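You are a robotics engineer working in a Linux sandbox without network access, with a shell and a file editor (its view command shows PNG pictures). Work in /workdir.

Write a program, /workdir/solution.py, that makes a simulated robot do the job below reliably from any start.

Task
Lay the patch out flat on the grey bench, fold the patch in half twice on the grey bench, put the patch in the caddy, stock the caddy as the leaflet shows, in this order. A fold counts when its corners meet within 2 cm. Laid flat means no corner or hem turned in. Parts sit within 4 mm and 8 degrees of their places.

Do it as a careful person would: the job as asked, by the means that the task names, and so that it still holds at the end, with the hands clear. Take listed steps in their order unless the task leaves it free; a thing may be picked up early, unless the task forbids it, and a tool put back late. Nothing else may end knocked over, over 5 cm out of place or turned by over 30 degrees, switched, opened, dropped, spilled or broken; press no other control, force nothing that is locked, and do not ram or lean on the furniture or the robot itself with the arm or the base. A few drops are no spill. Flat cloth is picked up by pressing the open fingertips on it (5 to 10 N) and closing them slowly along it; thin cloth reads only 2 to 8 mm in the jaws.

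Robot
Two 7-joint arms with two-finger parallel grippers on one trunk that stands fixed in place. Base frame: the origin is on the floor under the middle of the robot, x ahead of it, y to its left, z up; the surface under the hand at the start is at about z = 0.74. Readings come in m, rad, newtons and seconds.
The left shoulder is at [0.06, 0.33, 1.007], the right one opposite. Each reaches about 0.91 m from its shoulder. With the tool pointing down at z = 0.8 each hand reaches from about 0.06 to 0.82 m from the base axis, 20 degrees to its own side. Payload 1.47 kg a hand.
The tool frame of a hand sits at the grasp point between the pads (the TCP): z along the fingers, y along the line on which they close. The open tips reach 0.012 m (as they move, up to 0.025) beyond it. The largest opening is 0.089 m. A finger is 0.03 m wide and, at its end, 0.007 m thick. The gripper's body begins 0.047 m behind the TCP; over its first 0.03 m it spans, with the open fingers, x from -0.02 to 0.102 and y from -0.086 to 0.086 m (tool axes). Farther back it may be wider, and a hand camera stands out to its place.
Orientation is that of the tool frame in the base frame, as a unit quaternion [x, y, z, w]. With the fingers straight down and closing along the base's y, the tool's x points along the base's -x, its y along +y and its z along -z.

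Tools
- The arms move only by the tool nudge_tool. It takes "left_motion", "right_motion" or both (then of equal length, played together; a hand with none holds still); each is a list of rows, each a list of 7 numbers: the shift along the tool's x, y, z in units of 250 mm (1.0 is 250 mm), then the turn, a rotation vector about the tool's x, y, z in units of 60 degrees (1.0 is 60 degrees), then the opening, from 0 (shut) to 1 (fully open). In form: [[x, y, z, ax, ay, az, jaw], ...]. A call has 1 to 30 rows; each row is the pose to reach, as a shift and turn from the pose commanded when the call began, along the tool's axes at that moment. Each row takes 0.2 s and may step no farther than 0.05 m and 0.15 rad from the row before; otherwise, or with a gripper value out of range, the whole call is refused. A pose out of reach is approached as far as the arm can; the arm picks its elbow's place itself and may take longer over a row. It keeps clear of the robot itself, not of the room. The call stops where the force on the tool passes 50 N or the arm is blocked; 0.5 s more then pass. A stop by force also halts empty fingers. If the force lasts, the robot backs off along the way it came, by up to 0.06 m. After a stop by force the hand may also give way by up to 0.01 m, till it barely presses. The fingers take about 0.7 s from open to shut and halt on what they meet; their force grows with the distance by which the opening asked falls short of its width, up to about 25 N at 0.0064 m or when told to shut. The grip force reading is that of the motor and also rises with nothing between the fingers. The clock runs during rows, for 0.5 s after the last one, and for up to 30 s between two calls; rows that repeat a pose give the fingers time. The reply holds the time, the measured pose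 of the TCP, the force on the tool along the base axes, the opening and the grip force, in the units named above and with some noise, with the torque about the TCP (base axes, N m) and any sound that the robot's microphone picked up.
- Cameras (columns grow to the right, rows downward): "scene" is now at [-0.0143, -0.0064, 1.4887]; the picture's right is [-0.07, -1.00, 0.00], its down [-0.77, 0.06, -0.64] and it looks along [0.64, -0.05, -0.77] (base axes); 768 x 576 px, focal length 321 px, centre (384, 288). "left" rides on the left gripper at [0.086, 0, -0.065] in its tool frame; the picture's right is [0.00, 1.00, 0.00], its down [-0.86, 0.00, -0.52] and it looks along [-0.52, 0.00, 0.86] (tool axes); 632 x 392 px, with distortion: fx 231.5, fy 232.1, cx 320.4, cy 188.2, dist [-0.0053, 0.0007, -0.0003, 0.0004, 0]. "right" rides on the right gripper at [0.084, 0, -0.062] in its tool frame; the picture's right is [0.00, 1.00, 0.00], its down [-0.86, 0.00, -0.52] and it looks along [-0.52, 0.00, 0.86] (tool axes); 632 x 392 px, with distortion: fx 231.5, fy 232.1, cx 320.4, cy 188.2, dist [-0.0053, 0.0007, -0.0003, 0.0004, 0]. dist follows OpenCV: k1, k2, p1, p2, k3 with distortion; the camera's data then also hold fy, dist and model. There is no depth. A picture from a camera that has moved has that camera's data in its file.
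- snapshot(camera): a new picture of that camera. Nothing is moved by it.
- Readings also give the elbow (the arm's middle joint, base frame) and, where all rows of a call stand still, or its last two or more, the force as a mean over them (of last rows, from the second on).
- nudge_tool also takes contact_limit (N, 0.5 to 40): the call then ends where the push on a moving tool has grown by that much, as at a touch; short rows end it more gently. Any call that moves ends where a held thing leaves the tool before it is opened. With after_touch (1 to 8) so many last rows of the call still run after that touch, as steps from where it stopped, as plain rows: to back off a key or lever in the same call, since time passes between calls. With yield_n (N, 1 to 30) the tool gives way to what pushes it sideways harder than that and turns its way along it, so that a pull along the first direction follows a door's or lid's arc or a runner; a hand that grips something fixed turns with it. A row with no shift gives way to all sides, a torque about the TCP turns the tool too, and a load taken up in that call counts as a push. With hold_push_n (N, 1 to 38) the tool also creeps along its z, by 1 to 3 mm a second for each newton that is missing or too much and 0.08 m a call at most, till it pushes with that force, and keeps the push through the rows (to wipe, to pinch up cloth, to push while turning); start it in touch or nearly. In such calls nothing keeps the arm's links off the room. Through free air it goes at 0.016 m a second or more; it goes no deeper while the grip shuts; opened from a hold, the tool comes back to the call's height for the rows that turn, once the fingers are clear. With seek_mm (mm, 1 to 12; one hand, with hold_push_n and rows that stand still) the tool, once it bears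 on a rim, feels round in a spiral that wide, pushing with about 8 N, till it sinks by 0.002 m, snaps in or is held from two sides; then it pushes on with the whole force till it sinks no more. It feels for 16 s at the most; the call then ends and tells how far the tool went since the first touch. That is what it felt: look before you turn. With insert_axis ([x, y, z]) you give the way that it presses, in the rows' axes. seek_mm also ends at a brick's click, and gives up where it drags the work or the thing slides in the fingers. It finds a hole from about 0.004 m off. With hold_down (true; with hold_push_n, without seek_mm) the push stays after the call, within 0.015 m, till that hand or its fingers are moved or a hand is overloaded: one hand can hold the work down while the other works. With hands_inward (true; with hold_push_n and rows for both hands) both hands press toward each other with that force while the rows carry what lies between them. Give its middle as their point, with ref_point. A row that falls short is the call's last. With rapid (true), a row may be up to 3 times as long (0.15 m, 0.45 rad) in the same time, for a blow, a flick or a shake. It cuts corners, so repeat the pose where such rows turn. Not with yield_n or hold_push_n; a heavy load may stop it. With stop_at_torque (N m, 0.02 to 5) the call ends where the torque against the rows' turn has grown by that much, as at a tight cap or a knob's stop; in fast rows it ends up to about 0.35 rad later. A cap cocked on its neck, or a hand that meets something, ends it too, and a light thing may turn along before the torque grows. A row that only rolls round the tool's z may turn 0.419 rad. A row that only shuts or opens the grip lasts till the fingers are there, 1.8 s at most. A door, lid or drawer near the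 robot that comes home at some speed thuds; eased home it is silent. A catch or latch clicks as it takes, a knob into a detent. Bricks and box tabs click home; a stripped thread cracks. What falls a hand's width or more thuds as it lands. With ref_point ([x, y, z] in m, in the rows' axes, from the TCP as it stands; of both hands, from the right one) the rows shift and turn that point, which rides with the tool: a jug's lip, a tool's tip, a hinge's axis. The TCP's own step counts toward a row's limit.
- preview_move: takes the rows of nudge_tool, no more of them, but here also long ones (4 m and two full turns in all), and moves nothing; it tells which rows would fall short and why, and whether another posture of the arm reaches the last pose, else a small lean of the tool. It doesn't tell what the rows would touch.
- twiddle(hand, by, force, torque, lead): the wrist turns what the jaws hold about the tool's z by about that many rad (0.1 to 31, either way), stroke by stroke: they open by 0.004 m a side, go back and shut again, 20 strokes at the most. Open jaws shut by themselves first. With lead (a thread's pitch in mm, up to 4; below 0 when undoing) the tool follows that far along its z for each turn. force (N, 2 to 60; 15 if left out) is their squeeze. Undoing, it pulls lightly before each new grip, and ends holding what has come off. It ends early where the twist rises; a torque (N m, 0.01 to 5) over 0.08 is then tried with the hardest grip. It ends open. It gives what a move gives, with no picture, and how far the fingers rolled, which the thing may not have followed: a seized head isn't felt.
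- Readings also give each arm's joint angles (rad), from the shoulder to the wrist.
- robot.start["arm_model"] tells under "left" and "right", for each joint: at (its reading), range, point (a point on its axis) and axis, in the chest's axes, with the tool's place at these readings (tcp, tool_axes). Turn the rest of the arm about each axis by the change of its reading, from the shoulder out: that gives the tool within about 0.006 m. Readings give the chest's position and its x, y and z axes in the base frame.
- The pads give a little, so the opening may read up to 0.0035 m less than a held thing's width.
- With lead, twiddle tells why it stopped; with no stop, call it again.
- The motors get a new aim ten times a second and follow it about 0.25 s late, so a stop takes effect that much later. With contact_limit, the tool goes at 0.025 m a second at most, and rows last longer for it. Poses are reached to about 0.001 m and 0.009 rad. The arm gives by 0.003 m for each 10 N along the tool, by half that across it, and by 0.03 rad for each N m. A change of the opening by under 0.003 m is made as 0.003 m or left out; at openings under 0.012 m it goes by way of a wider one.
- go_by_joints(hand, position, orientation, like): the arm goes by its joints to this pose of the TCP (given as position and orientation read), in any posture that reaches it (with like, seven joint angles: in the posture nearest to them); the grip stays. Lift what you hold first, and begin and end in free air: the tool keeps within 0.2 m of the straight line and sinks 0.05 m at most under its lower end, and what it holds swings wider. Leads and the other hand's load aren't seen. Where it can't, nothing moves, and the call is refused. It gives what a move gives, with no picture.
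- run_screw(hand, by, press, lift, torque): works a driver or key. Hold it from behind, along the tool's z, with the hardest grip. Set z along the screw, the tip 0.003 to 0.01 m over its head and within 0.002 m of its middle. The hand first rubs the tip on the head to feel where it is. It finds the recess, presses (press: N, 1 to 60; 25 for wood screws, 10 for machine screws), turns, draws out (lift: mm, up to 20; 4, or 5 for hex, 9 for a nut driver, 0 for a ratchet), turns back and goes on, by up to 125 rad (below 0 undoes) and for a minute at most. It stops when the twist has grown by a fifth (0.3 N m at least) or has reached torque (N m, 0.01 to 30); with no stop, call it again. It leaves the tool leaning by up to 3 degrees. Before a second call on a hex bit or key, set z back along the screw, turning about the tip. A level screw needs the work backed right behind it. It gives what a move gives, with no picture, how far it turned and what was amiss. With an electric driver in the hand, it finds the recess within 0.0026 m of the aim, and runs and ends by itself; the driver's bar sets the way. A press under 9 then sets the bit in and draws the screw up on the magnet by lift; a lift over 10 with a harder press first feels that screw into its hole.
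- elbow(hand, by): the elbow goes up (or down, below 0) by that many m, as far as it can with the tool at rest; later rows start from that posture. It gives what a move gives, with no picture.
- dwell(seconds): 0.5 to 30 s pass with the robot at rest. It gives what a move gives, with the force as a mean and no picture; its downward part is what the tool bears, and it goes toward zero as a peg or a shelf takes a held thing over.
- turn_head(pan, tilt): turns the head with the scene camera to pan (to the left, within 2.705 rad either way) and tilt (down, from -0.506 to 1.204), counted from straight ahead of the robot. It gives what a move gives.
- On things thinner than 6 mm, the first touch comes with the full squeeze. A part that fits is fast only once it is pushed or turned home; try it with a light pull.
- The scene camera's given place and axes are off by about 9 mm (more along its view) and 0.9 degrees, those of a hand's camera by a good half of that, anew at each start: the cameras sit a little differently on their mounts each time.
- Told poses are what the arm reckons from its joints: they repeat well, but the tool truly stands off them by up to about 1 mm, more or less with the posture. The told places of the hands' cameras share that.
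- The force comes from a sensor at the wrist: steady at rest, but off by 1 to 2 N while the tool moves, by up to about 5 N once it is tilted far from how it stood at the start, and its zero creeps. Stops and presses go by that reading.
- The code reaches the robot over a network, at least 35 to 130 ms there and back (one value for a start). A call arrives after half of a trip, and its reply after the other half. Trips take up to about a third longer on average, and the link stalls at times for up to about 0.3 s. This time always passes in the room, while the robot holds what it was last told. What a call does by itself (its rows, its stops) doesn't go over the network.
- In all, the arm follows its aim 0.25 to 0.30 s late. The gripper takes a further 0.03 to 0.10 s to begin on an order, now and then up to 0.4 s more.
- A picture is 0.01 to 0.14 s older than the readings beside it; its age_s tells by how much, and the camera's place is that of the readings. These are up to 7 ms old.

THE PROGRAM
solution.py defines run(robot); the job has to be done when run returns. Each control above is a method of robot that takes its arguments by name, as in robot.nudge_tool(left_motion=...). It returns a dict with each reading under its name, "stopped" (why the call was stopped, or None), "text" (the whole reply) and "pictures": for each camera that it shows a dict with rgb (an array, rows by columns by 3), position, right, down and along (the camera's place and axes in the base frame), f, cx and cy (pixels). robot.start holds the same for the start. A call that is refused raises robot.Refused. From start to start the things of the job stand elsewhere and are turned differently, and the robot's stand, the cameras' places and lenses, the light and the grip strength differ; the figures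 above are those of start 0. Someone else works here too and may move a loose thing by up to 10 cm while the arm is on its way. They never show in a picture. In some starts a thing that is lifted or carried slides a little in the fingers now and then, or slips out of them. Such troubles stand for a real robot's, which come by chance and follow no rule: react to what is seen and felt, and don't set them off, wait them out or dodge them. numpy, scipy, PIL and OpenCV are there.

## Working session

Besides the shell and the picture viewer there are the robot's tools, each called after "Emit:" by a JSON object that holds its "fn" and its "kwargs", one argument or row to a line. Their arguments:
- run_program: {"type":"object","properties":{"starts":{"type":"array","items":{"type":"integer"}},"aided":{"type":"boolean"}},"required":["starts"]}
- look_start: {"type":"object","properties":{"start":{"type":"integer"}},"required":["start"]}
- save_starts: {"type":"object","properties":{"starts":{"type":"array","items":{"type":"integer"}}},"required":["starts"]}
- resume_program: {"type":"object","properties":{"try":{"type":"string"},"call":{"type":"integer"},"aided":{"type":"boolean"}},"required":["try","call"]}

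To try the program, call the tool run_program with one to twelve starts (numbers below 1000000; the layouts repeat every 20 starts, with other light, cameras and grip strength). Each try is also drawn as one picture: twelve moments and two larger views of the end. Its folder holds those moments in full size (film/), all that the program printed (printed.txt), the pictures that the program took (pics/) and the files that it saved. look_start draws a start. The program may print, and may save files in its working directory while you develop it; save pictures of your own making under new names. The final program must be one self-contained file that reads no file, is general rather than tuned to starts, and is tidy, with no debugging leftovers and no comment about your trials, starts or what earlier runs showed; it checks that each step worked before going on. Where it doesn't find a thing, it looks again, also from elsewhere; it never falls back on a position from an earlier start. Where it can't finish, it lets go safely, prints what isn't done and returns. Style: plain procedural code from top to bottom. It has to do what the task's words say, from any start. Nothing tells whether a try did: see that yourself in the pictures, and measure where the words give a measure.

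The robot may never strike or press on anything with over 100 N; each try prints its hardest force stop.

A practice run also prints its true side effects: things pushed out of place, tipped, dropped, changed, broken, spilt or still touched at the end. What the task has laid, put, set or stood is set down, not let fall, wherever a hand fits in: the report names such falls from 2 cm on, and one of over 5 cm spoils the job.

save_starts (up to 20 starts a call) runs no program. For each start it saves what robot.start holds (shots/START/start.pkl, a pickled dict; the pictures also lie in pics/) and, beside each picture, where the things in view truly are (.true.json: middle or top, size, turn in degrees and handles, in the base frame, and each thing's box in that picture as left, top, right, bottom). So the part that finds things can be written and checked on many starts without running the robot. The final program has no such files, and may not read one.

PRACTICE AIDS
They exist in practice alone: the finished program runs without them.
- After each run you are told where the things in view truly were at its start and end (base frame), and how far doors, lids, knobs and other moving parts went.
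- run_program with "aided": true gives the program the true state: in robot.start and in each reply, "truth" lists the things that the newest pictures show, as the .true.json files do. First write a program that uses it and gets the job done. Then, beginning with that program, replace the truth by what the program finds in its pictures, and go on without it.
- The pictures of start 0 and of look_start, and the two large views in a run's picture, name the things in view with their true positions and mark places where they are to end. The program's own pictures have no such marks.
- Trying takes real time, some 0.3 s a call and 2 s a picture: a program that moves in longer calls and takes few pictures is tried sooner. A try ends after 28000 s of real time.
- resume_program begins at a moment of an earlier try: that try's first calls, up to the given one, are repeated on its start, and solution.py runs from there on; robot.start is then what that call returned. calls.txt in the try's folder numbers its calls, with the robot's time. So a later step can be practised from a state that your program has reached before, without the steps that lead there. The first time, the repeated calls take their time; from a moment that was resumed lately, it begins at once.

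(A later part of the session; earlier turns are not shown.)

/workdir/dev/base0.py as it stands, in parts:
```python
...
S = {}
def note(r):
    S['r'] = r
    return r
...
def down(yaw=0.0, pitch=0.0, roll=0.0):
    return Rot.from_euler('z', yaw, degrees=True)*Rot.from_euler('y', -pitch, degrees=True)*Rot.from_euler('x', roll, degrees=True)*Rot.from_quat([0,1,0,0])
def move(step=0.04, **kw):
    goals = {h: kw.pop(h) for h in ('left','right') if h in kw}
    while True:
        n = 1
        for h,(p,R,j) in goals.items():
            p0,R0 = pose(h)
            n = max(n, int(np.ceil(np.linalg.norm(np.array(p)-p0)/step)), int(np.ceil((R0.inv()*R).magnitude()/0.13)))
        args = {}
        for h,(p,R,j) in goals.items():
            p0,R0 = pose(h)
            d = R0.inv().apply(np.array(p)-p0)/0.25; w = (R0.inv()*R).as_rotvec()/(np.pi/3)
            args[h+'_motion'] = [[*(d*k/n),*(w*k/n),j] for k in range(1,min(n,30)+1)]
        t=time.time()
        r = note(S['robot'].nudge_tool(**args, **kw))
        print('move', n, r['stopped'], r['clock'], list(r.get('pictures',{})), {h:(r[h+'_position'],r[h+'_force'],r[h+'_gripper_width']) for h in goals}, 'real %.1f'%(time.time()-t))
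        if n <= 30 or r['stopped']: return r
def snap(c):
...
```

View /tmp/a.png

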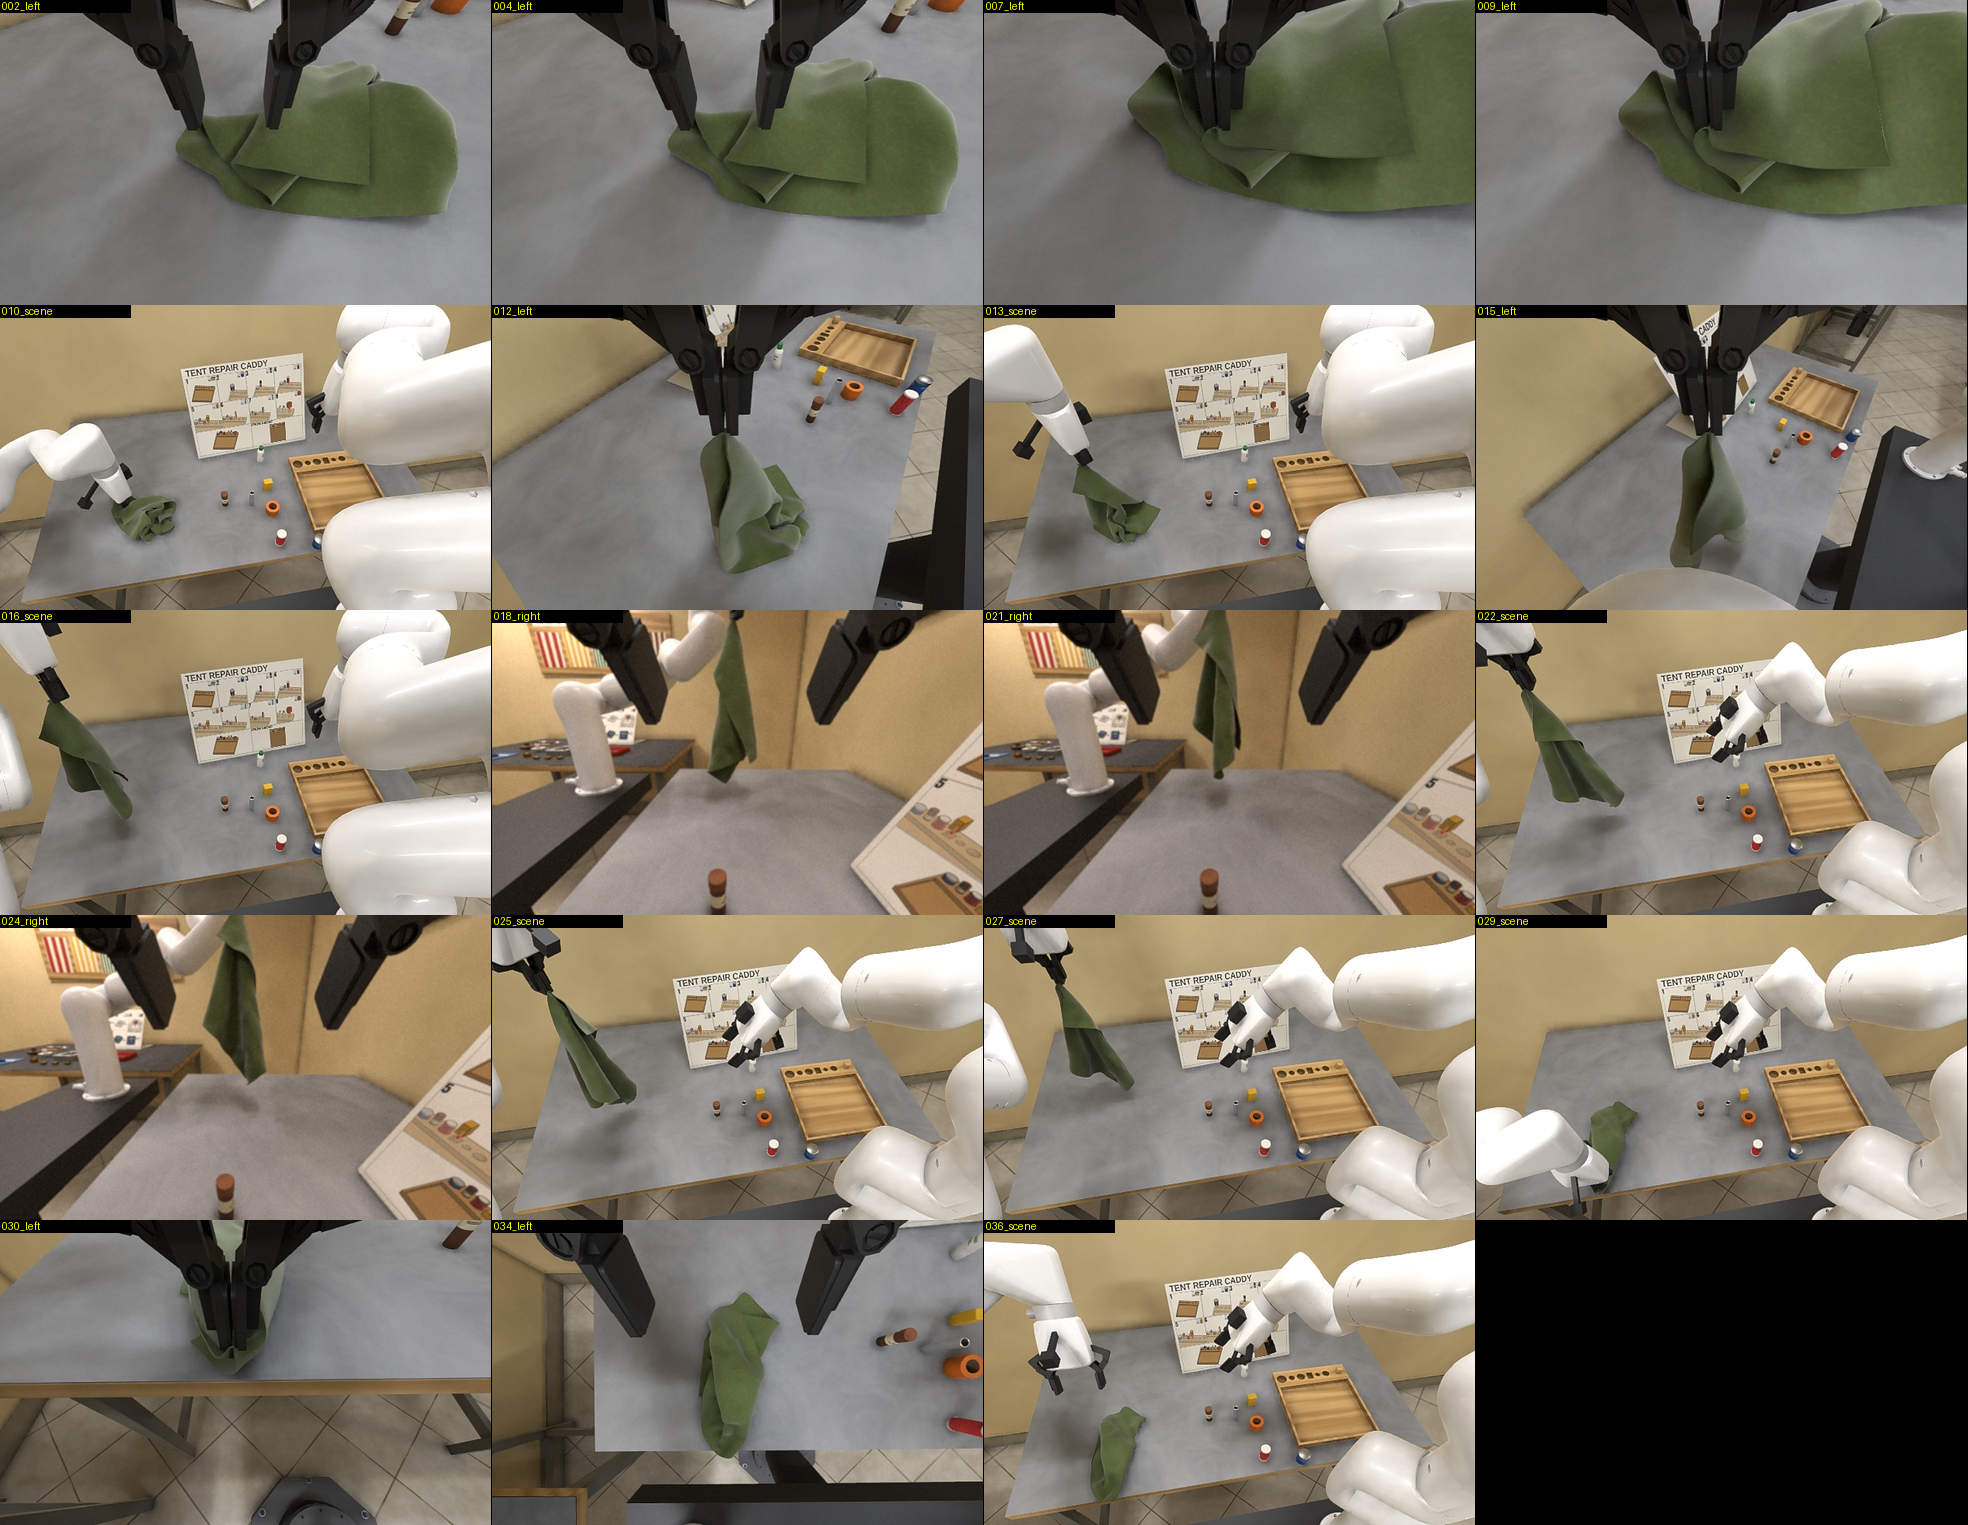

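```bash
cd /workdir; cat runs/003_start1/calls.txt | head -12; python3 - <<'EOF'
import re
s=open('dev/base0.py').read()
s=s.replace("""'real %.1f'%(time.time()-t))
        if n""","""'real %.1f'%(time.time()-t), [r[h+'_joint angles'] for h in goals], [l for l in r['text'].split('\\n') if not l.startswith(('left_','right_','chest','head','clock'))])
        if n""")
open('dev/base0.py','w').write(s)
EOF
cat dev/base0.py > solution.py; cat >> solution.py <<'EOF'
def run(robot):
    S['robot']=robot; note(robot.start)
    print([a for a in dir(robot) if not a.startswith('_')])
    g=[0.538,0.277]
    move(left=([g[0],g[1],0.90],down(-55),0.45))
    move(left=([g[0],g[1],0.85],down(-55),0.45))
    move(left=([g[0],g[1],0.90],down(-90),0.45))
    print(robot.preview_move(left_motion=[[0,0,0,0,0,1.0,0.45]]))
    print(robot.preview_move(left_motion=[[0,0,0,0,0,-1.0,0.45]]))
    move(left=([g[0],g[1],0.90],down(0),0.45))
    move(left=([g[0],g[1],0.90],down(90),0.45))
    move(left=([g[0],g[1],0.90],down(180),0.45))
    move(right=([0.5,-0.3,0.95],down(45),0.45))
    move(right=([0.5,-0.3,0.95],down(90),0.45))
    move(right=([0.5,-0.3,0.95],down(0),0.45))
    move(right=([0.5,-0.3,0.95],down(-90),0.45))
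    move(right=([0.5,-0.3,0.95],down(-180),0.45))
EOF
```

```text
1 2.8 s nudge_tool
2 2.8 s snapshot
3 3.6 s nudge_tool
4 3.7 s snapshot
5 10.3 s nudge_tool
6 10.3 s snapshot
7 11.1 s nudge_tool
8 11.2 s snapshot
9 11.3 s snapshot
10 13.1 s nudge_tool
11 13.1 s snapshot
12 13.2 s snapshot
```

Emit:
{"fn": "run_program", "kwargs": {
  "starts": [1,2,3,4]
}}

```text
start 1: the program ran to its end; ended at 23 s after 13 calls; force stops 0; side effects: none; picture: runs/004_start1/film.png
truly, at the start (base frame, m): patch middle [0.472, 0.204, 0.758], its own corners [[0.459, 0.22, 0.741], [0.395, 0.153, 0.761], [0.431, 0.243, 0.76], [0.558, 0.289, 0.741]], 24% lying open; grey bench top [0.625, -0.1, 0.74], turned -90.0 degrees; caddy top [0.443, -0.43, 0.746], turned -90.0 degrees; eyelet tin middle [0.288, -0.298, 0.76], turned -111.0 degrees; needle case middle [0.478, -0.045, 0.771], turned 81.0 degrees; twine spool middle [0.316, -0.188, 0.768], turned 140.0 degrees; beeswax block middle [0.519, -0.195, 0.761], turned -178.0 degrees; pole splint middle [0.464, -0.13, 0.773], turned -53.0 degrees; seam sealer bottle middle [0.651, -0.198, 0.775], turned -32.0 degrees; patch tape roll middle [0.427, -0.191, 0.755], turned -143.0 degrees; caddy middle [0.475, -0.43, 0.762], turned -90.0 degrees; leaflet middle [0.804, -0.177, 0.873], turned -85.0 degrees
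truly, at the end (base frame, m): patch middle [0.472, 0.204, 0.758], its own corners [[0.459, 0.22, 0.741], [0.395, 0.153, 0.761], [0.431, 0.243, 0.76], [0.558, 0.289, 0.741]], 24% lying open; grey bench top [0.625, -0.1, 0.74], turned -90.0 degrees; caddy top [0.443, -0.43, 0.746], turned -90.0 degrees; eyelet tin middle [0.288, -0.298, 0.76], turned -111.0 degrees; needle case middle [0.478, -0.045, 0.771], turned 81.0 degrees; twine spool middle [0.316, -0.188, 0.768], turned 140.0 degrees; beeswax block middle [0.519, -0.195, 0.761], turned -178.0 degrees; pole splint middle [0.464, -0.13, 0.773], turned -53.0 degrees; seam sealer bottle middle [0.651, -0.198, 0.775], turned -32.0 degrees; patch tape roll middle [0.427, -0.191, 0.755], turned -143.0 degrees; caddy middle [0.475, -0.43, 0.762], turned -90.0 degrees; leaflet middle [0.804, -0.177, 0.873], turned -85.0 degrees
 [0.0, -6.109]"]
{'stopped': None, 'text': 'left hand would fall short: row 1 (row 1: joint 7 at its end (1 is at the shoulder); short by 0.0 m and 1.047 rad; another posture of the arm reaches the last pose)', 'left hand would fall short': 'row 1 (row 1: joint 7 at its end (1 is at the shoulder); short by 0.0 m and 1.047 rad; another posture of the arm reaches the last pose)', 'pictures': {}}
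{'stopped': None, 'text': 'every row is in reach', 'every row is in reach': '', 'pictures': {}}
move 8 None 6.5 [] {'left': ([0.5379, 0.2769, 0.8996], [-0.1, -0.3, 0.1], 0.0397)} real 2.6 [[2.152, -1.709, -1.124, 1.984, -1.517, 2.033, -2.173]] ["left joints allow a turn about the tool's z of: [0.873, -5.236]"]
move 13 None 9.7 [] {'left': ([0.5381, 0.2767, 0.9], [-0.2, -0.1, 0.0], 0.0397)} real 4.5 [[2.14, -1.679, -1.143, 1.988, -1.499, 2.004, -0.593]] ["left joints allow a turn about the tool's z of: [2.443, -3.665]"]
move 13 None 12.9 [] {'left': ([0.538, 0.2769, 0.9003], [0.0, 0.0, -0.1], 0.0397)} real 3.8 [[2.119, -1.63, -1.173, 1.986, -1.463, 1.957, 0.974]] ["left joints allow a turn about the tool's z of: [4.014, -2.094]"]
move 7 None 14.8 [] {'right': ([0.4996, -0.2996, 0.9501], [-0.2, 0.1, 0.5], 0.04)} real 2.9 [[-1.319, -0.311, 1.295, 2.162, 0.34, 1.096, 2.157]] ["right joints allow a turn about the tool's z of: [1.396, -5.411]"]
move 7 None 16.8 [] {'right': ([0.5004, -0.3007, 0.9503], [-0.4, -0.5, -0.3], 0.04)} real 2.3 [[-1.14, -0.202, 1.152, 2.175, 0.213, 1.054, 1.468]] ["right joints allow a turn about the tool's z of: [2.094, -4.538]"]
move 13 None 20.0 [] {'right': ([0.4999, -0.2999, 0.9492], [-0.6, -0.1, 0.2], 0.04)} real 3.0 [[-1.438, -0.483, 1.353, 2.15, 0.517, 1.159, 2.805]] ["right joints allow a turn about the tool's z of: [0.524, -6.109]"]
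move 13 None 22.2 [] {'right': ([0.5, -0.2995, 0.9492], [-0.6, -0.5, -0.2], 0.04)} real 3.1 [[-2.1, -1.868, 0.843, 2.035, 1.532, 2.344, 3.061]] ['right hand out of reach, approached as far as the arm can: row 8 (row 8: joint 7 at its end (1 is at the shoulder); short by 0.0 m and 0.157 rad)', "right joints allow a turn about the tool's z of: [0.0, -6.109]"]
move 18 None 23.0 [] {'right': ([0.5, -0.2995, 0.9494], [-0.4, -0.5, 0.0], 0.04)} real 1.0 [[-2.1, -1.864, 0.845, 2.033, 1.532, 2.344, 3.06]] ['right hand out of reach, approached as far as the arm can: row 1 (row 1: joint 7 at its end (1 is at the shoulder); short by 0.0 m and 0.122 rad)', "right joints allow a turn about the tool's z of: [0.0, -6.109]"]

start 2: the program ran to its end; ended at 26 s after 13 calls; force stops 0; side effects: none; picture: runs/004_start2/film.png
truly, at the start (base frame, m): patch middle [0.409, 0.188, 0.759], its own corners [[0.412, 0.188, 0.741], [0.367, 0.093, 0.781], [0.359, 0.221, 0.793], [0.435, 0.34, 0.741]], 24% lying open; grey bench top [0.625, -0.15, 0.74], turned -90.0 degrees; caddy top [0.443, -0.48, 0.746], turned -90.0 degrees; eyelet tin middle [0.328, -0.207, 0.76], turned -159.0 degrees; needle case middle [0.495, -0.084, 0.771], turned -53.0 degrees; twine spool middle [0.558, -0.226, 0.768], turned -32.0 degrees; beeswax block middle [0.48, -0.22, 0.761], turned 9.0 degrees; pole splint middle [0.462, -0.304, 0.773], turned -68.0 degrees; seam sealer bottle middle [0.567, -0.276, 0.775], turned -97.0 degrees; patch tape roll middle [0.65, -0.252, 0.755], turned -7.0 degrees; caddy middle [0.475, -0.48, 0.762], turned -90.0 degrees; leaflet middle [0.807, -0.241, 0.873], turned -85.0 degrees
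truly, at the end (base frame, m): patch middle [0.409, 0.188, 0.759], its own corners [[0.412, 0.188, 0.741], [0.367, 0.093, 0.781], [0.359, 0.221, 0.793], [0.435, 0.34, 0.741]], 24% lying open; grey bench top [0.625, -0.15, 0.74], turned -90.0 degrees; caddy top [0.443, -0.48, 0.746], turned -90.0 degrees; eyelet tin middle [0.328, -0.207, 0.76], turned -159.0 degrees; needle case middle [0.495, -0.084, 0.771], turned -53.0 degrees; twine spool middle [0.558, -0.226, 0.768], turned -32.0 degrees; beeswax block middle [0.48, -0.22, 0.761], turned 9.0 degrees; pole splint middle [0.462, -0.304, 0.773], turned -68.0 degrees; seam sealer bottle middle [0.567, -0.276, 0.775], turned -97.0 degrees; patch tape roll middle [0.65, -0.252, 0.755], turned -7.0 degrees; caddy middle [0.475, -0.48, 0.762], turned -90.0 degrees; leaflet middle [0.807, -0.241, 0.873], turned -85.0 degrees
]
{'stopped': None, 'text': 'left hand would fall short: row 1 (row 1: joint 7 at its end (1 is at the shoulder); short by 0.0 m and 1.047 rad; another posture of the arm reaches the last pose)', 'left hand would fall short': 'row 1 (row 1: joint 7 at its end (1 is at the shoulder); short by 0.0 m and 1.047 rad; another posture of the arm reaches the last pose)', 'pictures': {}}
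{'stopped': None, 'text': 'every row is in reach', 'every row is in reach': '', 'pictures': {}}
move 8 None 8.7 [] {'left': ([0.538, 0.2772, 0.8995], [0.2, -0.1, -0.1], 0.0403)} real 2.0 [[2.147, -1.684, -1.138, 1.979, -1.499, 2.016, -2.162]] ["left joints allow a turn about the tool's z of: [0.873, -5.236]"]
move 13 None 11.9 [] {'left': ([0.5377, 0.2773, 0.901], [-0.1, 0.0, -0.2], 0.0403)} real 2.8 [[2.128, -1.651, -1.159, 1.983, -1.473, 1.979, -0.604]] ["left joints allow a turn about the tool's z of: [2.443, -3.665]"]
move 13 None 15.1 [] {'left': ([0.538, 0.2774, 0.8997], [-0.2, -0.1, 0.0], 0.0403)} real 4.1 [[2.108, -1.602, -1.192, 1.984, -1.442, 1.932, 0.97]] ["left joints allow a turn about the tool's z of: [4.014, -2.094]"]
move 7 None 17.2 [] {'right': ([0.5004, -0.2997, 0.95], [-0.1, -0.6, 0.1], 0.0403)} real 1.7 [[-1.019, -0.15, 1.049, 2.171, 0.152, 1.052, 2.306]] ["right joints allow a turn about the tool's z of: [1.396, -5.411]"]
move 7 None 19.2 [] {'right': ([0.4995, -0.3003, 0.9505], [0.0, -0.2, 0.0], 0.0403)} real 3.1 [[-0.902, -0.133, 0.939, 2.175, 0.124, 1.049, 1.541]] ["right joints allow a turn about the tool's z of: [2.094, -4.538]"]
move 13 None 22.4 [] {'right': ([0.5006, -0.3004, 0.9496], [-0.1, -0.4, -0.3], 0.0403)} real 2.9 [[-1.159, -0.201, 1.171, 2.171, 0.211, 1.058, 3.046]] ["right joints allow a turn about the tool's z of: [0.524, -6.109]"]
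move 13 None 24.7 [] {'right': ([0.5004, -0.3002, 0.9496], [-0.5, 0.1, -0.1], 0.0403)} real 3.3 [[-2.082, -1.852, 0.86, 2.039, 1.52, 2.32, 3.063]] ['right hand out of reach, approached as far as the arm can: row 8 (row 8: joint 7 at its end (1 is at the shoulder); short by 0.0 m and 0.157 rad)', "right joints allow a turn about the tool's z of: [0.0, -6.109]"]
move 18 None 25.5 [] {'right': ([0.4997, -0.3, 0.9495], [0.0, -0.2, -0.3], 0.0403)} real 1.2 [[-2.08, -1.85, 0.862, 2.04, 1.518, 2.321, 3.061]] ['right hand out of reach, approached as far as the arm can: row 1 (row 1: joint 7 at its end (1 is at the shoulder); short by 0.0 m and 0.122 rad)', "right joints allow a turn about the tool's z of: [0.0, -6.109]"]

start 3: the program ran to its end; ended at 24 s after 13 calls; force stops 0; side effects: none; picture: runs/004_start3/film.png
truly, at the start (base frame, m): patch middle [0.492, 0.155, 0.759], its own corners [[0.48, 0.151, 0.741], [0.395, 0.117, 0.764], [0.461, 0.209, 0.764], [0.607, 0.175, 0.751]], 24% lying open; grey bench top [0.675, -0.15, 0.74], turned -90.0 degrees; caddy top [0.493, -0.48, 0.746], turned -90.0 degrees; eyelet tin middle [0.601, -0.311, 0.76], turned 18.0 degrees; needle case middle [0.576, -0.253, 0.771], turned -139.0 degrees; twine spool middle [0.338, -0.366, 0.768], turned -49.0 degrees; beeswax block middle [0.352, -0.269, 0.761], turned 2.0 degrees; pole splint middle [0.417, -0.242, 0.773], turned -124.0 degrees; seam sealer bottle middle [0.605, -0.166, 0.775], turned -92.0 degrees; patch tape roll middle [0.505, -0.233, 0.755], turned -34.0 degrees; caddy middle [0.525, -0.48, 0.762], turned -90.0 degrees; leaflet middle [0.835, -0.435, 0.873], turned -103.0 degrees
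truly, at the end (base frame, m): patch middle [0.492, 0.155, 0.759], its own corners [[0.48, 0.151, 0.741], [0.395, 0.117, 0.764], [0.461, 0.209, 0.764], [0.607, 0.175, 0.751]], 24% lying open; grey bench top [0.675, -0.15, 0.74], turned -90.0 degrees; caddy top [0.493, -0.48, 0.746], turned -90.0 degrees; eyelet tin middle [0.601, -0.311, 0.76], turned 18.0 degrees; needle case middle [0.576, -0.253, 0.771], turned -139.0 degrees; twine spool middle [0.338, -0.366, 0.768], turned -49.0 degrees; beeswax block middle [0.352, -0.269, 0.761], turned 2.0 degrees; pole splint middle [0.417, -0.242, 0.773], turned -124.0 degrees; seam sealer bottle middle [0.605, -0.166, 0.775], turned -92.0 degrees; patch tape roll middle [0.505, -0.233, 0.755], turned -34.0 degrees; caddy middle [0.525, -0.48, 0.762], turned -90.0 degrees; leaflet middle [0.835, -0.435, 0.873], turned -103.0 degrees
, -6.109]"]
{'stopped': None, 'text': 'left hand would fall short: row 1 (row 1: joint 7 at its end (1 is at the shoulder); short by 0.0 m and 1.047 rad; another posture of the arm reaches the last pose)', 'left hand would fall short': 'row 1 (row 1: joint 7 at its end (1 is at the shoulder); short by 0.0 m and 1.047 rad; another posture of the arm reaches the last pose)', 'pictures': {}}
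{'stopped': None, 'text': 'every row is in reach', 'every row is in reach': '', 'pictures': {}}
move 8 None 6.9 [] {'left': ([0.5377, 0.2759, 0.8997], [0.0, 0.0, 0.1], 0.0396)} real 3.0 [[2.168, -1.731, -1.107, 1.984, -1.536, 2.061, -2.162]] ["left joints allow a turn about the tool's z of: [0.873, -5.236]"]
move 13 None 10.1 [] {'left': ([0.5377, 0.2777, 0.9006], [0.1, 0.2, 0.1], 0.0396)} real 3.5 [[2.155, -1.71, -1.119, 1.983, -1.518, 2.04, -0.599]] ["left joints allow a turn about the tool's z of: [2.443, -3.665]"]
move 13 None 13.4 [] {'left': ([0.5381, 0.2772, 0.9], [-0.1, 0.2, 0.0], 0.0396)} real 2.8 [[2.143, -1.686, -1.138, 1.984, -1.504, 2.012, 0.977]] ["left joints allow a turn about the tool's z of: [4.014, -2.094]"]
move 7 None 15.4 [] {'right': ([0.4998, -0.2995, 0.9501], [0.0, 0.3, 0.1], 0.0396)} real 2.4 [[-0.997, -0.145, 1.028, 2.169, 0.143, 1.056, 2.311]] ["right joints allow a turn about the tool's z of: [1.396, -5.411]"]
move 7 None 17.5 [] {'right': ([0.5004, -0.3005, 0.9501], [-0.2, 0.2, -0.2], 0.0396)} real 1.6 [[-0.885, -0.127, 0.923, 2.176, 0.115, 1.042, 1.546]] ["right joints allow a turn about the tool's z of: [2.094, -4.538]"]
move 13 None 20.7 [] {'right': ([0.4999, -0.2993, 0.9498], [0.1, 0.1, -0.2], 0.0396)} real 2.8 [[-1.127, -0.194, 1.145, 2.175, 0.202, 1.054, 3.054]] ["right joints allow a turn about the tool's z of: [0.524, -6.109]"]
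move 13 None 23.0 [] {'right': ([0.5003, -0.3003, 0.9495], [0.5, 0.5, 0.2], 0.0396)} real 3.8 [[-2.087, -1.85, 0.859, 2.033, 1.52, 2.327, 3.06]] ['right hand out of reach, approached as far as the arm can: row 8 (row 8: joint 7 at its end (1 is at the shoulder); short by 0.0 m and 0.157 rad)', "right joints allow a turn about the tool's z of: [0.0, -6.109]"]
move 18 None 23.8 [] {'right': ([0.5, -0.3004, 0.95], [0.3, 0.2, 0.0], 0.0396)} real 0.9 [[-2.087, -1.847, 0.86, 2.033, 1.518, 2.327, 3.058]] ['right hand out of reach, approached as far as the arm can: row 1 (row 1: joint 7 at its end (1 is at the shoulder); short by 0.0 m and 0.122 rad)', "right joints allow a turn about the tool's z of: [0.0, -6.109]"]

start 4: the program ran to its end; ended at 27 s after 13 calls; force stops 0; side effects: none; picture: runs/004_start4/film.png
truly, at the start (base frame, m): patch middle [0.528, 0.185, 0.758], its own corners [[0.528, 0.189, 0.741], [0.459, 0.133, 0.754], [0.498, 0.233, 0.784], [0.603, 0.302, 0.741]], 23% lying open; grey bench top [0.625, -0.05, 0.74], turned -90.0 degrees; caddy top [0.443, -0.38, 0.746], turned -90.0 degrees; eyelet tin middle [0.691, -0.098, 0.76], turned 45.0 degrees; needle case middle [0.619, -0.052, 0.771], turned -26.0 degrees; twine spool middle [0.584, 0.004, 0.768], turned -85.0 degrees; beeswax block middle [0.433, -0.172, 0.761], turned 9.0 degrees; pole splint middle [0.511, -0.221, 0.773], turned -88.0 degrees; seam sealer bottle middle [0.305, -0.095, 0.775], turned -106.0 degrees; patch tape roll middle [0.631, -0.184, 0.755], turned 83.0 degrees; caddy middle [0.475, -0.38, 0.762], turned -90.0 degrees
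truly, at the end (base frame, m): patch middle [0.528, 0.185, 0.758], its own corners [[0.528, 0.189, 0.741], [0.459, 0.133, 0.754], [0.498, 0.233, 0.784], [0.603, 0.302, 0.741]], 23% lying open; grey bench top [0.625, -0.05, 0.74], turned -90.0 degrees; caddy top [0.443, -0.38, 0.746], turned -90.0 degrees; eyelet tin middle [0.691, -0.098, 0.76], turned 45.0 degrees; needle case middle [0.619, -0.052, 0.771], turned -26.0 degrees; twine spool middle [0.584, 0.004, 0.768], turned -85.0 degrees; beeswax block middle [0.433, -0.172, 0.761], turned 9.0 degrees; pole splint middle [0.511, -0.221, 0.773], turned -88.0 degrees; seam sealer bottle middle [0.305, -0.095, 0.775], turned -106.0 degrees; patch tape roll middle [0.631, -0.184, 0.755], turned 83.0 degrees; caddy middle [0.475, -0.38, 0.762], turned -90.0 degrees; leaflet middle [0.854, -0.225, 0.873], turned -87.0 degrees
: row 1 (row 1: joint 7 at its end (1 is at the shoulder); short by 0.002 m and 0.105 rad)', "left joints allow a turn about the tool's z of: [0.0, -6.109]"]
{'stopped': None, 'text': 'left hand would fall short: row 1 (row 1: joint 7 at its end (1 is at the shoulder); short by 0.0 m and 1.047 rad; another posture of the arm reaches the last pose)', 'left hand would fall short': 'row 1 (row 1: joint 7 at its end (1 is at the shoulder); short by 0.0 m and 1.047 rad; another posture of the arm reaches the last pose)', 'pictures': {}}
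{'stopped': None, 'text': 'every row is in reach', 'every row is in reach': '', 'pictures': {}}
move 8 None 8.7 [] {'left': ([0.5387, 0.2778, 0.9007], [0.0, 0.0, -0.3], 0.0397)} real 2.0 [[2.15, -1.684, -1.134, 1.974, -1.501, 2.021, -2.171]] ["left joints allow a turn about the tool's z of: [0.873, -5.236]"]
move 13 None 11.9 [] {'left': ([0.5377, 0.2769, 0.8997], [0.2, -0.1, 0.1], 0.0397)} real 2.8 [[2.122, -1.644, -1.166, 1.986, -1.47, 1.967, -0.593]] ["left joints allow a turn about the tool's z of: [2.443, -3.665]"]
move 13 None 15.1 [] {'left': ([0.5377, 0.2764, 0.9003], [0.1, 0.1, 0.1], 0.0397)} real 4.9 [[2.108, -1.604, -1.189, 1.986, -1.443, 1.934, 0.97]] ["left joints allow a turn about the tool's z of: [4.014, -2.094]"]
move 7 None 17.2 [] {'right': ([0.5002, -0.3001, 0.9502], [0.0, 0.1, 0.9], 0.04)} real 2.8 [[1.841, -1.189, -1.241, 2.079, -1.073, 1.648, -3.065]] ["right joints allow a turn about the tool's z of: [6.283, 0.0]"]
move 7 None 18.3 [] {'right': ([0.4996, -0.3001, 0.9489], [0.5, -0.3, 0.0], 0.04)} real 2.2 [[2.225, -1.864, -0.852, 2.042, -1.529, 2.334, -3.06]] ['right hand out of reach, approached as far as the arm can: row 2 (row 2: joint 7 at its end (1 is at the shoulder); short by 0.0 m and 0.052 rad)', "right joints allow a turn about the tool's z of: [6.109, 0.0]"]
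move 8 None 20.7 [] {'right': ([0.5001, -0.3003, 0.9504], [0.1, -0.3, 0.4], 0.04)} real 3.2 [[2.129, -1.726, -0.958, 2.039, -1.431, 2.19, -2.121]] ["right joints allow a turn about the tool's z of: [5.236, -0.873]"]
move 13 None 23.9 [] {'right': ([0.5, -0.2994, 0.9505], [0.0, -0.1, 0.2], 0.04)} real 3.6 [[2.075, -1.648, -1.016, 2.04, -1.372, 2.101, -0.564]] ["right joints allow a turn about the tool's z of: [3.665, -2.443]"]
move 13 None 27.2 [] {'right': ([0.5002, -0.3004, 0.9499], [0.3, -0.2, 0.2], 0.04)} real 4.1 [[2.014, -1.555, -1.075, 2.049, -1.312, 1.997, 0.976]] ["right joints allow a turn about the tool's z of: [2.094, -4.014]"]
```

```bash
cd /workdir; ls -l --time-style=full-iso runs/*/printed.txt; cat runs/*4_start1/printed.txt | cut -c1-700
```

```text
-rw-r--r-- 1 agent agent 1884 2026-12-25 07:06:44.596849623 +0000 runs/002_start1/printed.txt
-rw-r--r-- 1 agent agent 5753 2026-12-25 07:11:03.456859084 +0000 runs/003_start1/printed.txt
-rw-r--r-- 1 agent agent 3593 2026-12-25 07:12:59.610109362 +0000 runs/004_start1/printed.txt
-rw-r--r-- 1 agent agent 3603 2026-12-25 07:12:59.085651004 +0000 runs/004_start2/printed.txt
-rw-r--r-- 1 agent agent 3592 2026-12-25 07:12:56.972123180 +0000 runs/004_start3/printed.txt
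-rw-r--r-- 1 agent agent 3449 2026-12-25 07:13:01.850297049 +0000 runs/004_start4/printed.txt
['Refused', 'start']
move 8 None 2.6 [] {'left': ([0.5312, 0.2712, 0.9076], [0.0, 0.0, 0.1], 0.0397)} real 2.5 [[2.155, -1.693, -1.112, 1.995, -1.491, 2.037, -3.061]] ['left hand out of reach, approached as far as the arm can: row 8 (row 8: joint 7 at its end (1 is at the shoulder); short by 0.012 m and 0.035 rad)', "left joints allow a turn about the tool's z of: [0.0, -6.109]"]
move 2 None 3.4 [] {'left': ([0.5309, 0.2724, 0.8966], [0.2, -0.3, -0.3], 0.0397)} real 0.9 [[2.234, -1.871, -1.011, 2.011, -1.632, 2.196, -3.065]] ['left hand out of reach, approached as far as the arm can: row 1 (row 1: joint 7 at its end (1 is at the shoulder); short by 0.018 m and 0.017 rad)', "left joints allow a turn about the tool's z of: [0.0, -6.109]"]
move 6 None 4.2 [] {'left': ([0.5299, 0.2724, 0.8969], [-0.1, 0.0, 0.4], 0.0397)} real 0.8 [[2.213, -1.831, -1.042, 2.009, -1.599, 2.161, -3.056]] ['left hand out of reach, approached as far as the arm can: row 1 (row 1: joint 7 at its end (1 is at the shoulder); short by 0.003 m and 0.105 rad)', "left joints allow a turn about the tool's z of: [0.0, -6.109]"]
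{'stopped': None, 'text': 'left hand would fall short: row 1 (row 1: joint 7 at its end (1 is at the shoulder); short by 0.0 m and 1.047 rad; another posture of the arm reaches the last pose)', 'left hand would fall short': 'row 1 (row 1: joint 7 at its end (1 is at the shoulder); short by 0.0 m and 1.047 rad; another posture of the arm reaches the last pose)', 'pictures': {}}
{'stopped': None, 'text': 'every row is in reach', 'every row is in reach': '', 'pictures': {}}
move 8 None 6.5 [] {'left': ([0.5379, 0.2769, 0.8996], [-0.1, -0.3, 0.1], 0.0397)} real 2.6 [[2.152, -1.709, -1.124, 1.984, -1.517, 2.033, -2.173]] ["left joints allow a turn about the tool's z of: [0.873, -5.236]"]
move 13 None 9.7 [] {'left': ([0.5381, 0.2767, 0.9], [-0.2, -0.1, 0.0], 0.0397)} real 4.5 [[2.14, -1.679, -1.143, 1.988, -1.499, 2.004, -0.593]] ["left joints allow a turn about the tool's z of: [2.443, -3.665]"]
move 13 None 12.9 [] {'left': ([0.538, 0.2769, 0.9003], [0.0, 0.0, -0.1], 0.0397)} real 3.8 [[2.119, -1.63, -1.173, 1.986, -1.463, 1.957, 0.974]] ["left joints allow a turn about the tool's z of: [4.014, -2.094]"]
move 7 None 14.8 [] {'right': ([0.4996, -0.2996, 0.9501], [-0.2, 0.1, 0.5], 0.04)} real 2.9 [[-1.319, -0.311, 1.295, 2.162, 0.34, 1.096, 2.157]] ["right joints allow a turn about the tool's z of: [1.396, -5.411]"]
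move 7 None 16.8 [] {'right': ([0.5004, -0.3007, 0.9503], [-0.4, -0.5, -0.3], 0.04)} real 2.3 [[-1.14, -0.202, 1.152, 2.175, 0.213, 1.054, 1.468]] ["right joints allow a turn about the tool's z of: [2.094, -4.538]"]
move 13 None 20.0 [] {'right': ([0.4999, -0.2999, 0.9492], [-0.6, -0.1, 0.2], 0.04)} real 3.0 [[-1.438, -0.483, 1.353, 2.15, 0.517, 1.159, 2.805]] ["right joints allow a turn about the tool's z of: [0.524, -6.109]"]
move 13 None 22.2 [] {'right': ([0.5, -0.2995, 0.9492], [-0.6, -0.5, -0.2], 0.04)} real 3.1 [[-2.1, -1.868, 0.843, 2.035, 1.532, 2.344, 3.061]] ['right hand out of reach, approached as far as the arm can: row 8 (row 8: joint 7 at its end (1 is at the shoulder); short by 0.0 m and 0.157 rad)', "right joints allow a turn about the tool's z of: [0.0, -6.109]"]
move 18 None 23.0 [] {'right': ([0.5, -0.2995, 0.9494], [-0.4, -0.5, 0.0], 0.04)} real 1.0 [[-2.1, -1.864, 0.845, 2.033, 1.532, 2.344, 3.06]] ['right hand out of reach, approached as far as the arm can: row 1 (row 1: joint 7 at its end (1 is at the shoulder); short by 0.0 m and 0.122 rad)', "right joints allow a turn about the tool's z of: [0.0, -6.109]"]
```

```bash
cd /workdir; cat > dev/kin.py <<'EOF'
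import numpy as np,pickle
from scipy.spatial.transform import Rotation as Rot
def fk(m,q):
    R=np.eye(3);t=np.zeros(3);P=[];A=[]
    for p,a,q0,qq in zip(m['point'],m['axis'],m['at'],q):
        p=R@p+t;a=R@a;a/=np.linalg.norm(a);P.append(p);A.append(a)
        D=Rot.from_rotvec(a*(qq-q0)).as_matrix()
        R=D@R;t=D@(t-p)+p
    return R@m['tcp']+t,R@np.array(m['tool_axes']).T,np.array(P),np.array(A)
if __name__=='__main__':
    np.set_printoptions(precision=3,suppress=True)
    for s in range(20):
        d=pickle.load(open(f'shots/{s}/start.pkl','rb'))
        print(s,d['left_joint angles'],d['right_joint angles'],round(d['pictures']['scene']['f']),round(d['pictures']['left']['f']),round(d['pictures']['right']['f']),d['pictures']['left']['dist'][:2])
    for h in('left','right'):
        m=d['arm_model'][h]
        for q in([0,0,0,0,0,0,0],[0,0,0,1.57,0,1.57,0],[0.5,0,0,1.57,0,1.57,0],[0,0.3,0,1.57,0,1.27,0.5]):
            p,R,P,A=fk(m,q);print(h,q,p,R.T.ravel(),P[3],P[5])
EOF
python3 dev/kin.py
```

```text
0 [1.072, -0.459, -0.407, 2.119, -0.178, 1.45, -2.417] [1.393, -0.572, -0.801, 2.094, -0.401, 1.475, -2.426] 321 232 232 [-0.005  0.001]
1 [1.072, -0.454, -0.405, 2.11, -0.175, 1.456, -2.417] [-1.286, -0.613, 0.988, 2.051, 0.503, 1.473, 2.695] 354 232 232 [-0.005  0.001]
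2 [0.501, -0.068, 0.04, 1.927, 0.003, 1.281, -2.602] [-1.094, -0.538, 0.794, 2.11, 0.379, 1.436, 2.714] 326 232 232 [-0.005  0.001]
3 [1.056, -0.337, -0.367, 2.028, -0.12, 1.431, -2.417] [-1.141, -0.344, 0.951, 2.018, 0.286, 1.337, 2.852] 307 232 232 [-0.005  0.001]
4 [0.703, -0.22, -0.234, 2.011, -0.052, 1.344, -2.656] [1.445, -0.41, -0.901, 2.176, -0.335, 1.248, -2.447] 311 232 232 [-0.005  0.001]
5 [0.663, -0.365, -0.272, 2.147, -0.098, 1.349, -2.712] [1.375, -0.618, -0.817, 2.19, -0.443, 1.419, -2.41] 306 232 232 [-0.005  0.001]
6 [1.33, -0.656, -0.791, 2.22, -0.454, 1.433, -2.419] [0.459, 0.049, 0.154, 1.929, -0.009, 1.164, -2.525] 309 232 232 [-0.005  0.001]
7 [0.728, -0.162, -0.236, 2.077, -0.04, 1.223, -2.635] [1.44, -0.426, -0.887, 2.161, -0.342, 1.278, -2.44] 397 232 232 [-0.005  0.001]
8 [1.059, -0.354, -0.377, 2.08, -0.131, 1.395, -2.414] [1.429, -0.457, -0.876, 2.164, -0.363, 1.3, -2.433] 301 232 232 [-0.005  0.001]
9 [0.667, -0.314, -0.269, 2.232, -0.087, 1.213, -2.698] [1.412, -0.538, -0.815, 2.068, -0.386, 1.468, -2.426] 390 232 232 [-0.005  0.001]
10 [-1.517, 0.562, 1.859, 2.044, -0.557, 1.318, -2.599] [0.443, -0.079, 0.075, 2.066, 0.005, 1.154, -2.627] 314 232 232 [-0.005  0.001]
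11 [0.487, -0.065, 0.051, 1.979, 0.003, 1.227, -2.604] [1.84, -0.59, -1.503, 1.848, -0.599, 1.377, -2.66] 388 232 232 [-0.005  0.001]
12 [1.0, -0.19, -0.478, 1.951, -0.089, 1.361, -2.592] [1.208, -0.489, -0.92, 2.164, -0.396, 1.311, -2.688] 385 232 232 [-0.005  0.001]
13 [1.016, -0.401, -0.536, 2.025, -0.195, 1.47, -2.601] [0.511, -0.091, 0.016, 1.943, 0.0, 1.292, -2.621] 291 232 232 [-0.005  0.001]
14 [0.696, -0.147, -0.215, 2.155, -0.037, 1.127, -2.644] [1.45, -0.365, -0.869, 2.054, -0.283, 1.339, -2.461] 382 232 232 [-0.005  0.001]
15 [1.065, -0.4, -0.389, 2.058, -0.147, 1.459, -2.421] [1.429, -0.501, -0.815, 2.0, -0.358, 1.503, -2.438] 298 232 232 [-0.005  0.001]
16 [0.911, -0.14, -0.386, 1.97, -0.056, 1.304, -2.597] [1.159, -0.538, -0.929, 2.129, -0.428, 1.372, -2.745] 306 232 232 [-0.005  0.001]
17 [0.55, -0.106, -0.051, 2.117, -0.007, 1.129, -2.639] [1.302, -0.749, -0.712, 2.128, -0.463, 1.621, -2.428] 347 232 232 [-0.005  0.001]
18 [0.688, -0.201, -0.234, 2.187, -0.051, 1.15, -2.662] [1.454, -0.328, -0.89, 2.098, -0.265, 1.264, -2.47] 326 232 232 [-0.005  0.001]
19 [0.7, -0.15, -0.216, 2.135, -0.035, 1.155, -2.641] [1.398, -0.564, -0.812, 2.103, -0.401, 1.457, -2.423] 367 232 232 [-0.005  0.001]
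left [0, 0, 0, 0, 0, 0, 0] [-0.041  0.33   0.882] [-1. -0.  0.  0. -1.  0.  0.  0.  1.] [0.113 0.33  0.293] [0.035 0.33  0.636]
left [0, 0, 0, 1.57, 0, 1.57, 0] [0.531 0.33  0.124] [ 1.     0.     0.002  0.    -1.    -0.     0.002  0.    -1.   ] [0.113 0.33  0.293] [0.455 0.33  0.371]
left [0.5, 0, 0, 1.57, 0, 1.57, 0] [0.474 0.104 0.124] [ 0.878 -0.479  0.002 -0.479 -0.878 -0.     0.001 -0.001 -1.   ] [0.106 0.305 0.293] [0.407 0.141 0.371]
left [0, 0.3, 0, 1.57, 0, 1.27, 0.5] [ 0.623  0.33  -0.009] [ 0.878  0.479  0.001  0.479 -0.878  0.001  0.002  0.    -1.   ] [0.197 0.33  0.264] [0.547 0.33  0.238]
right [0, 0, 0, 0, 0, 0, 0] [-0.041 -0.33   0.882] [-1.  0.  0. -0. -1. -0.  0. -0.  1.] [ 0.112 -0.33   0.293] [ 0.035 -0.33   0.636]
right [0, 0, 0, 1.57, 0, 1.57, 0] [ 0.531 -0.33   0.124] [ 1.     0.     0.002  0.    -1.    -0.     0.002  0.    -1.   ] [ 0.112 -0.33   0.293] [ 0.455 -0.33   0.371]
right [0.5, 0, 0, 1.57, 0, 1.57, 0] [ 0.474 -0.104  0.124] [ 0.878  0.479  0.002  0.479 -0.878 -0.     0.001  0.001 -1.   ] [ 0.106 -0.305  0.293] [ 0.407 -0.141  0.371]
right [0, 0.3, 0, 1.57, 0, 1.27, 0.5] [ 0.623 -0.33  -0.009] [ 0.878 -0.479  0.001 -0.479 -0.878 -0.001  0.002  0.    -1.   ] [ 0.197 -0.33   0.264] [ 0.547 -0.33   0.238]
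```

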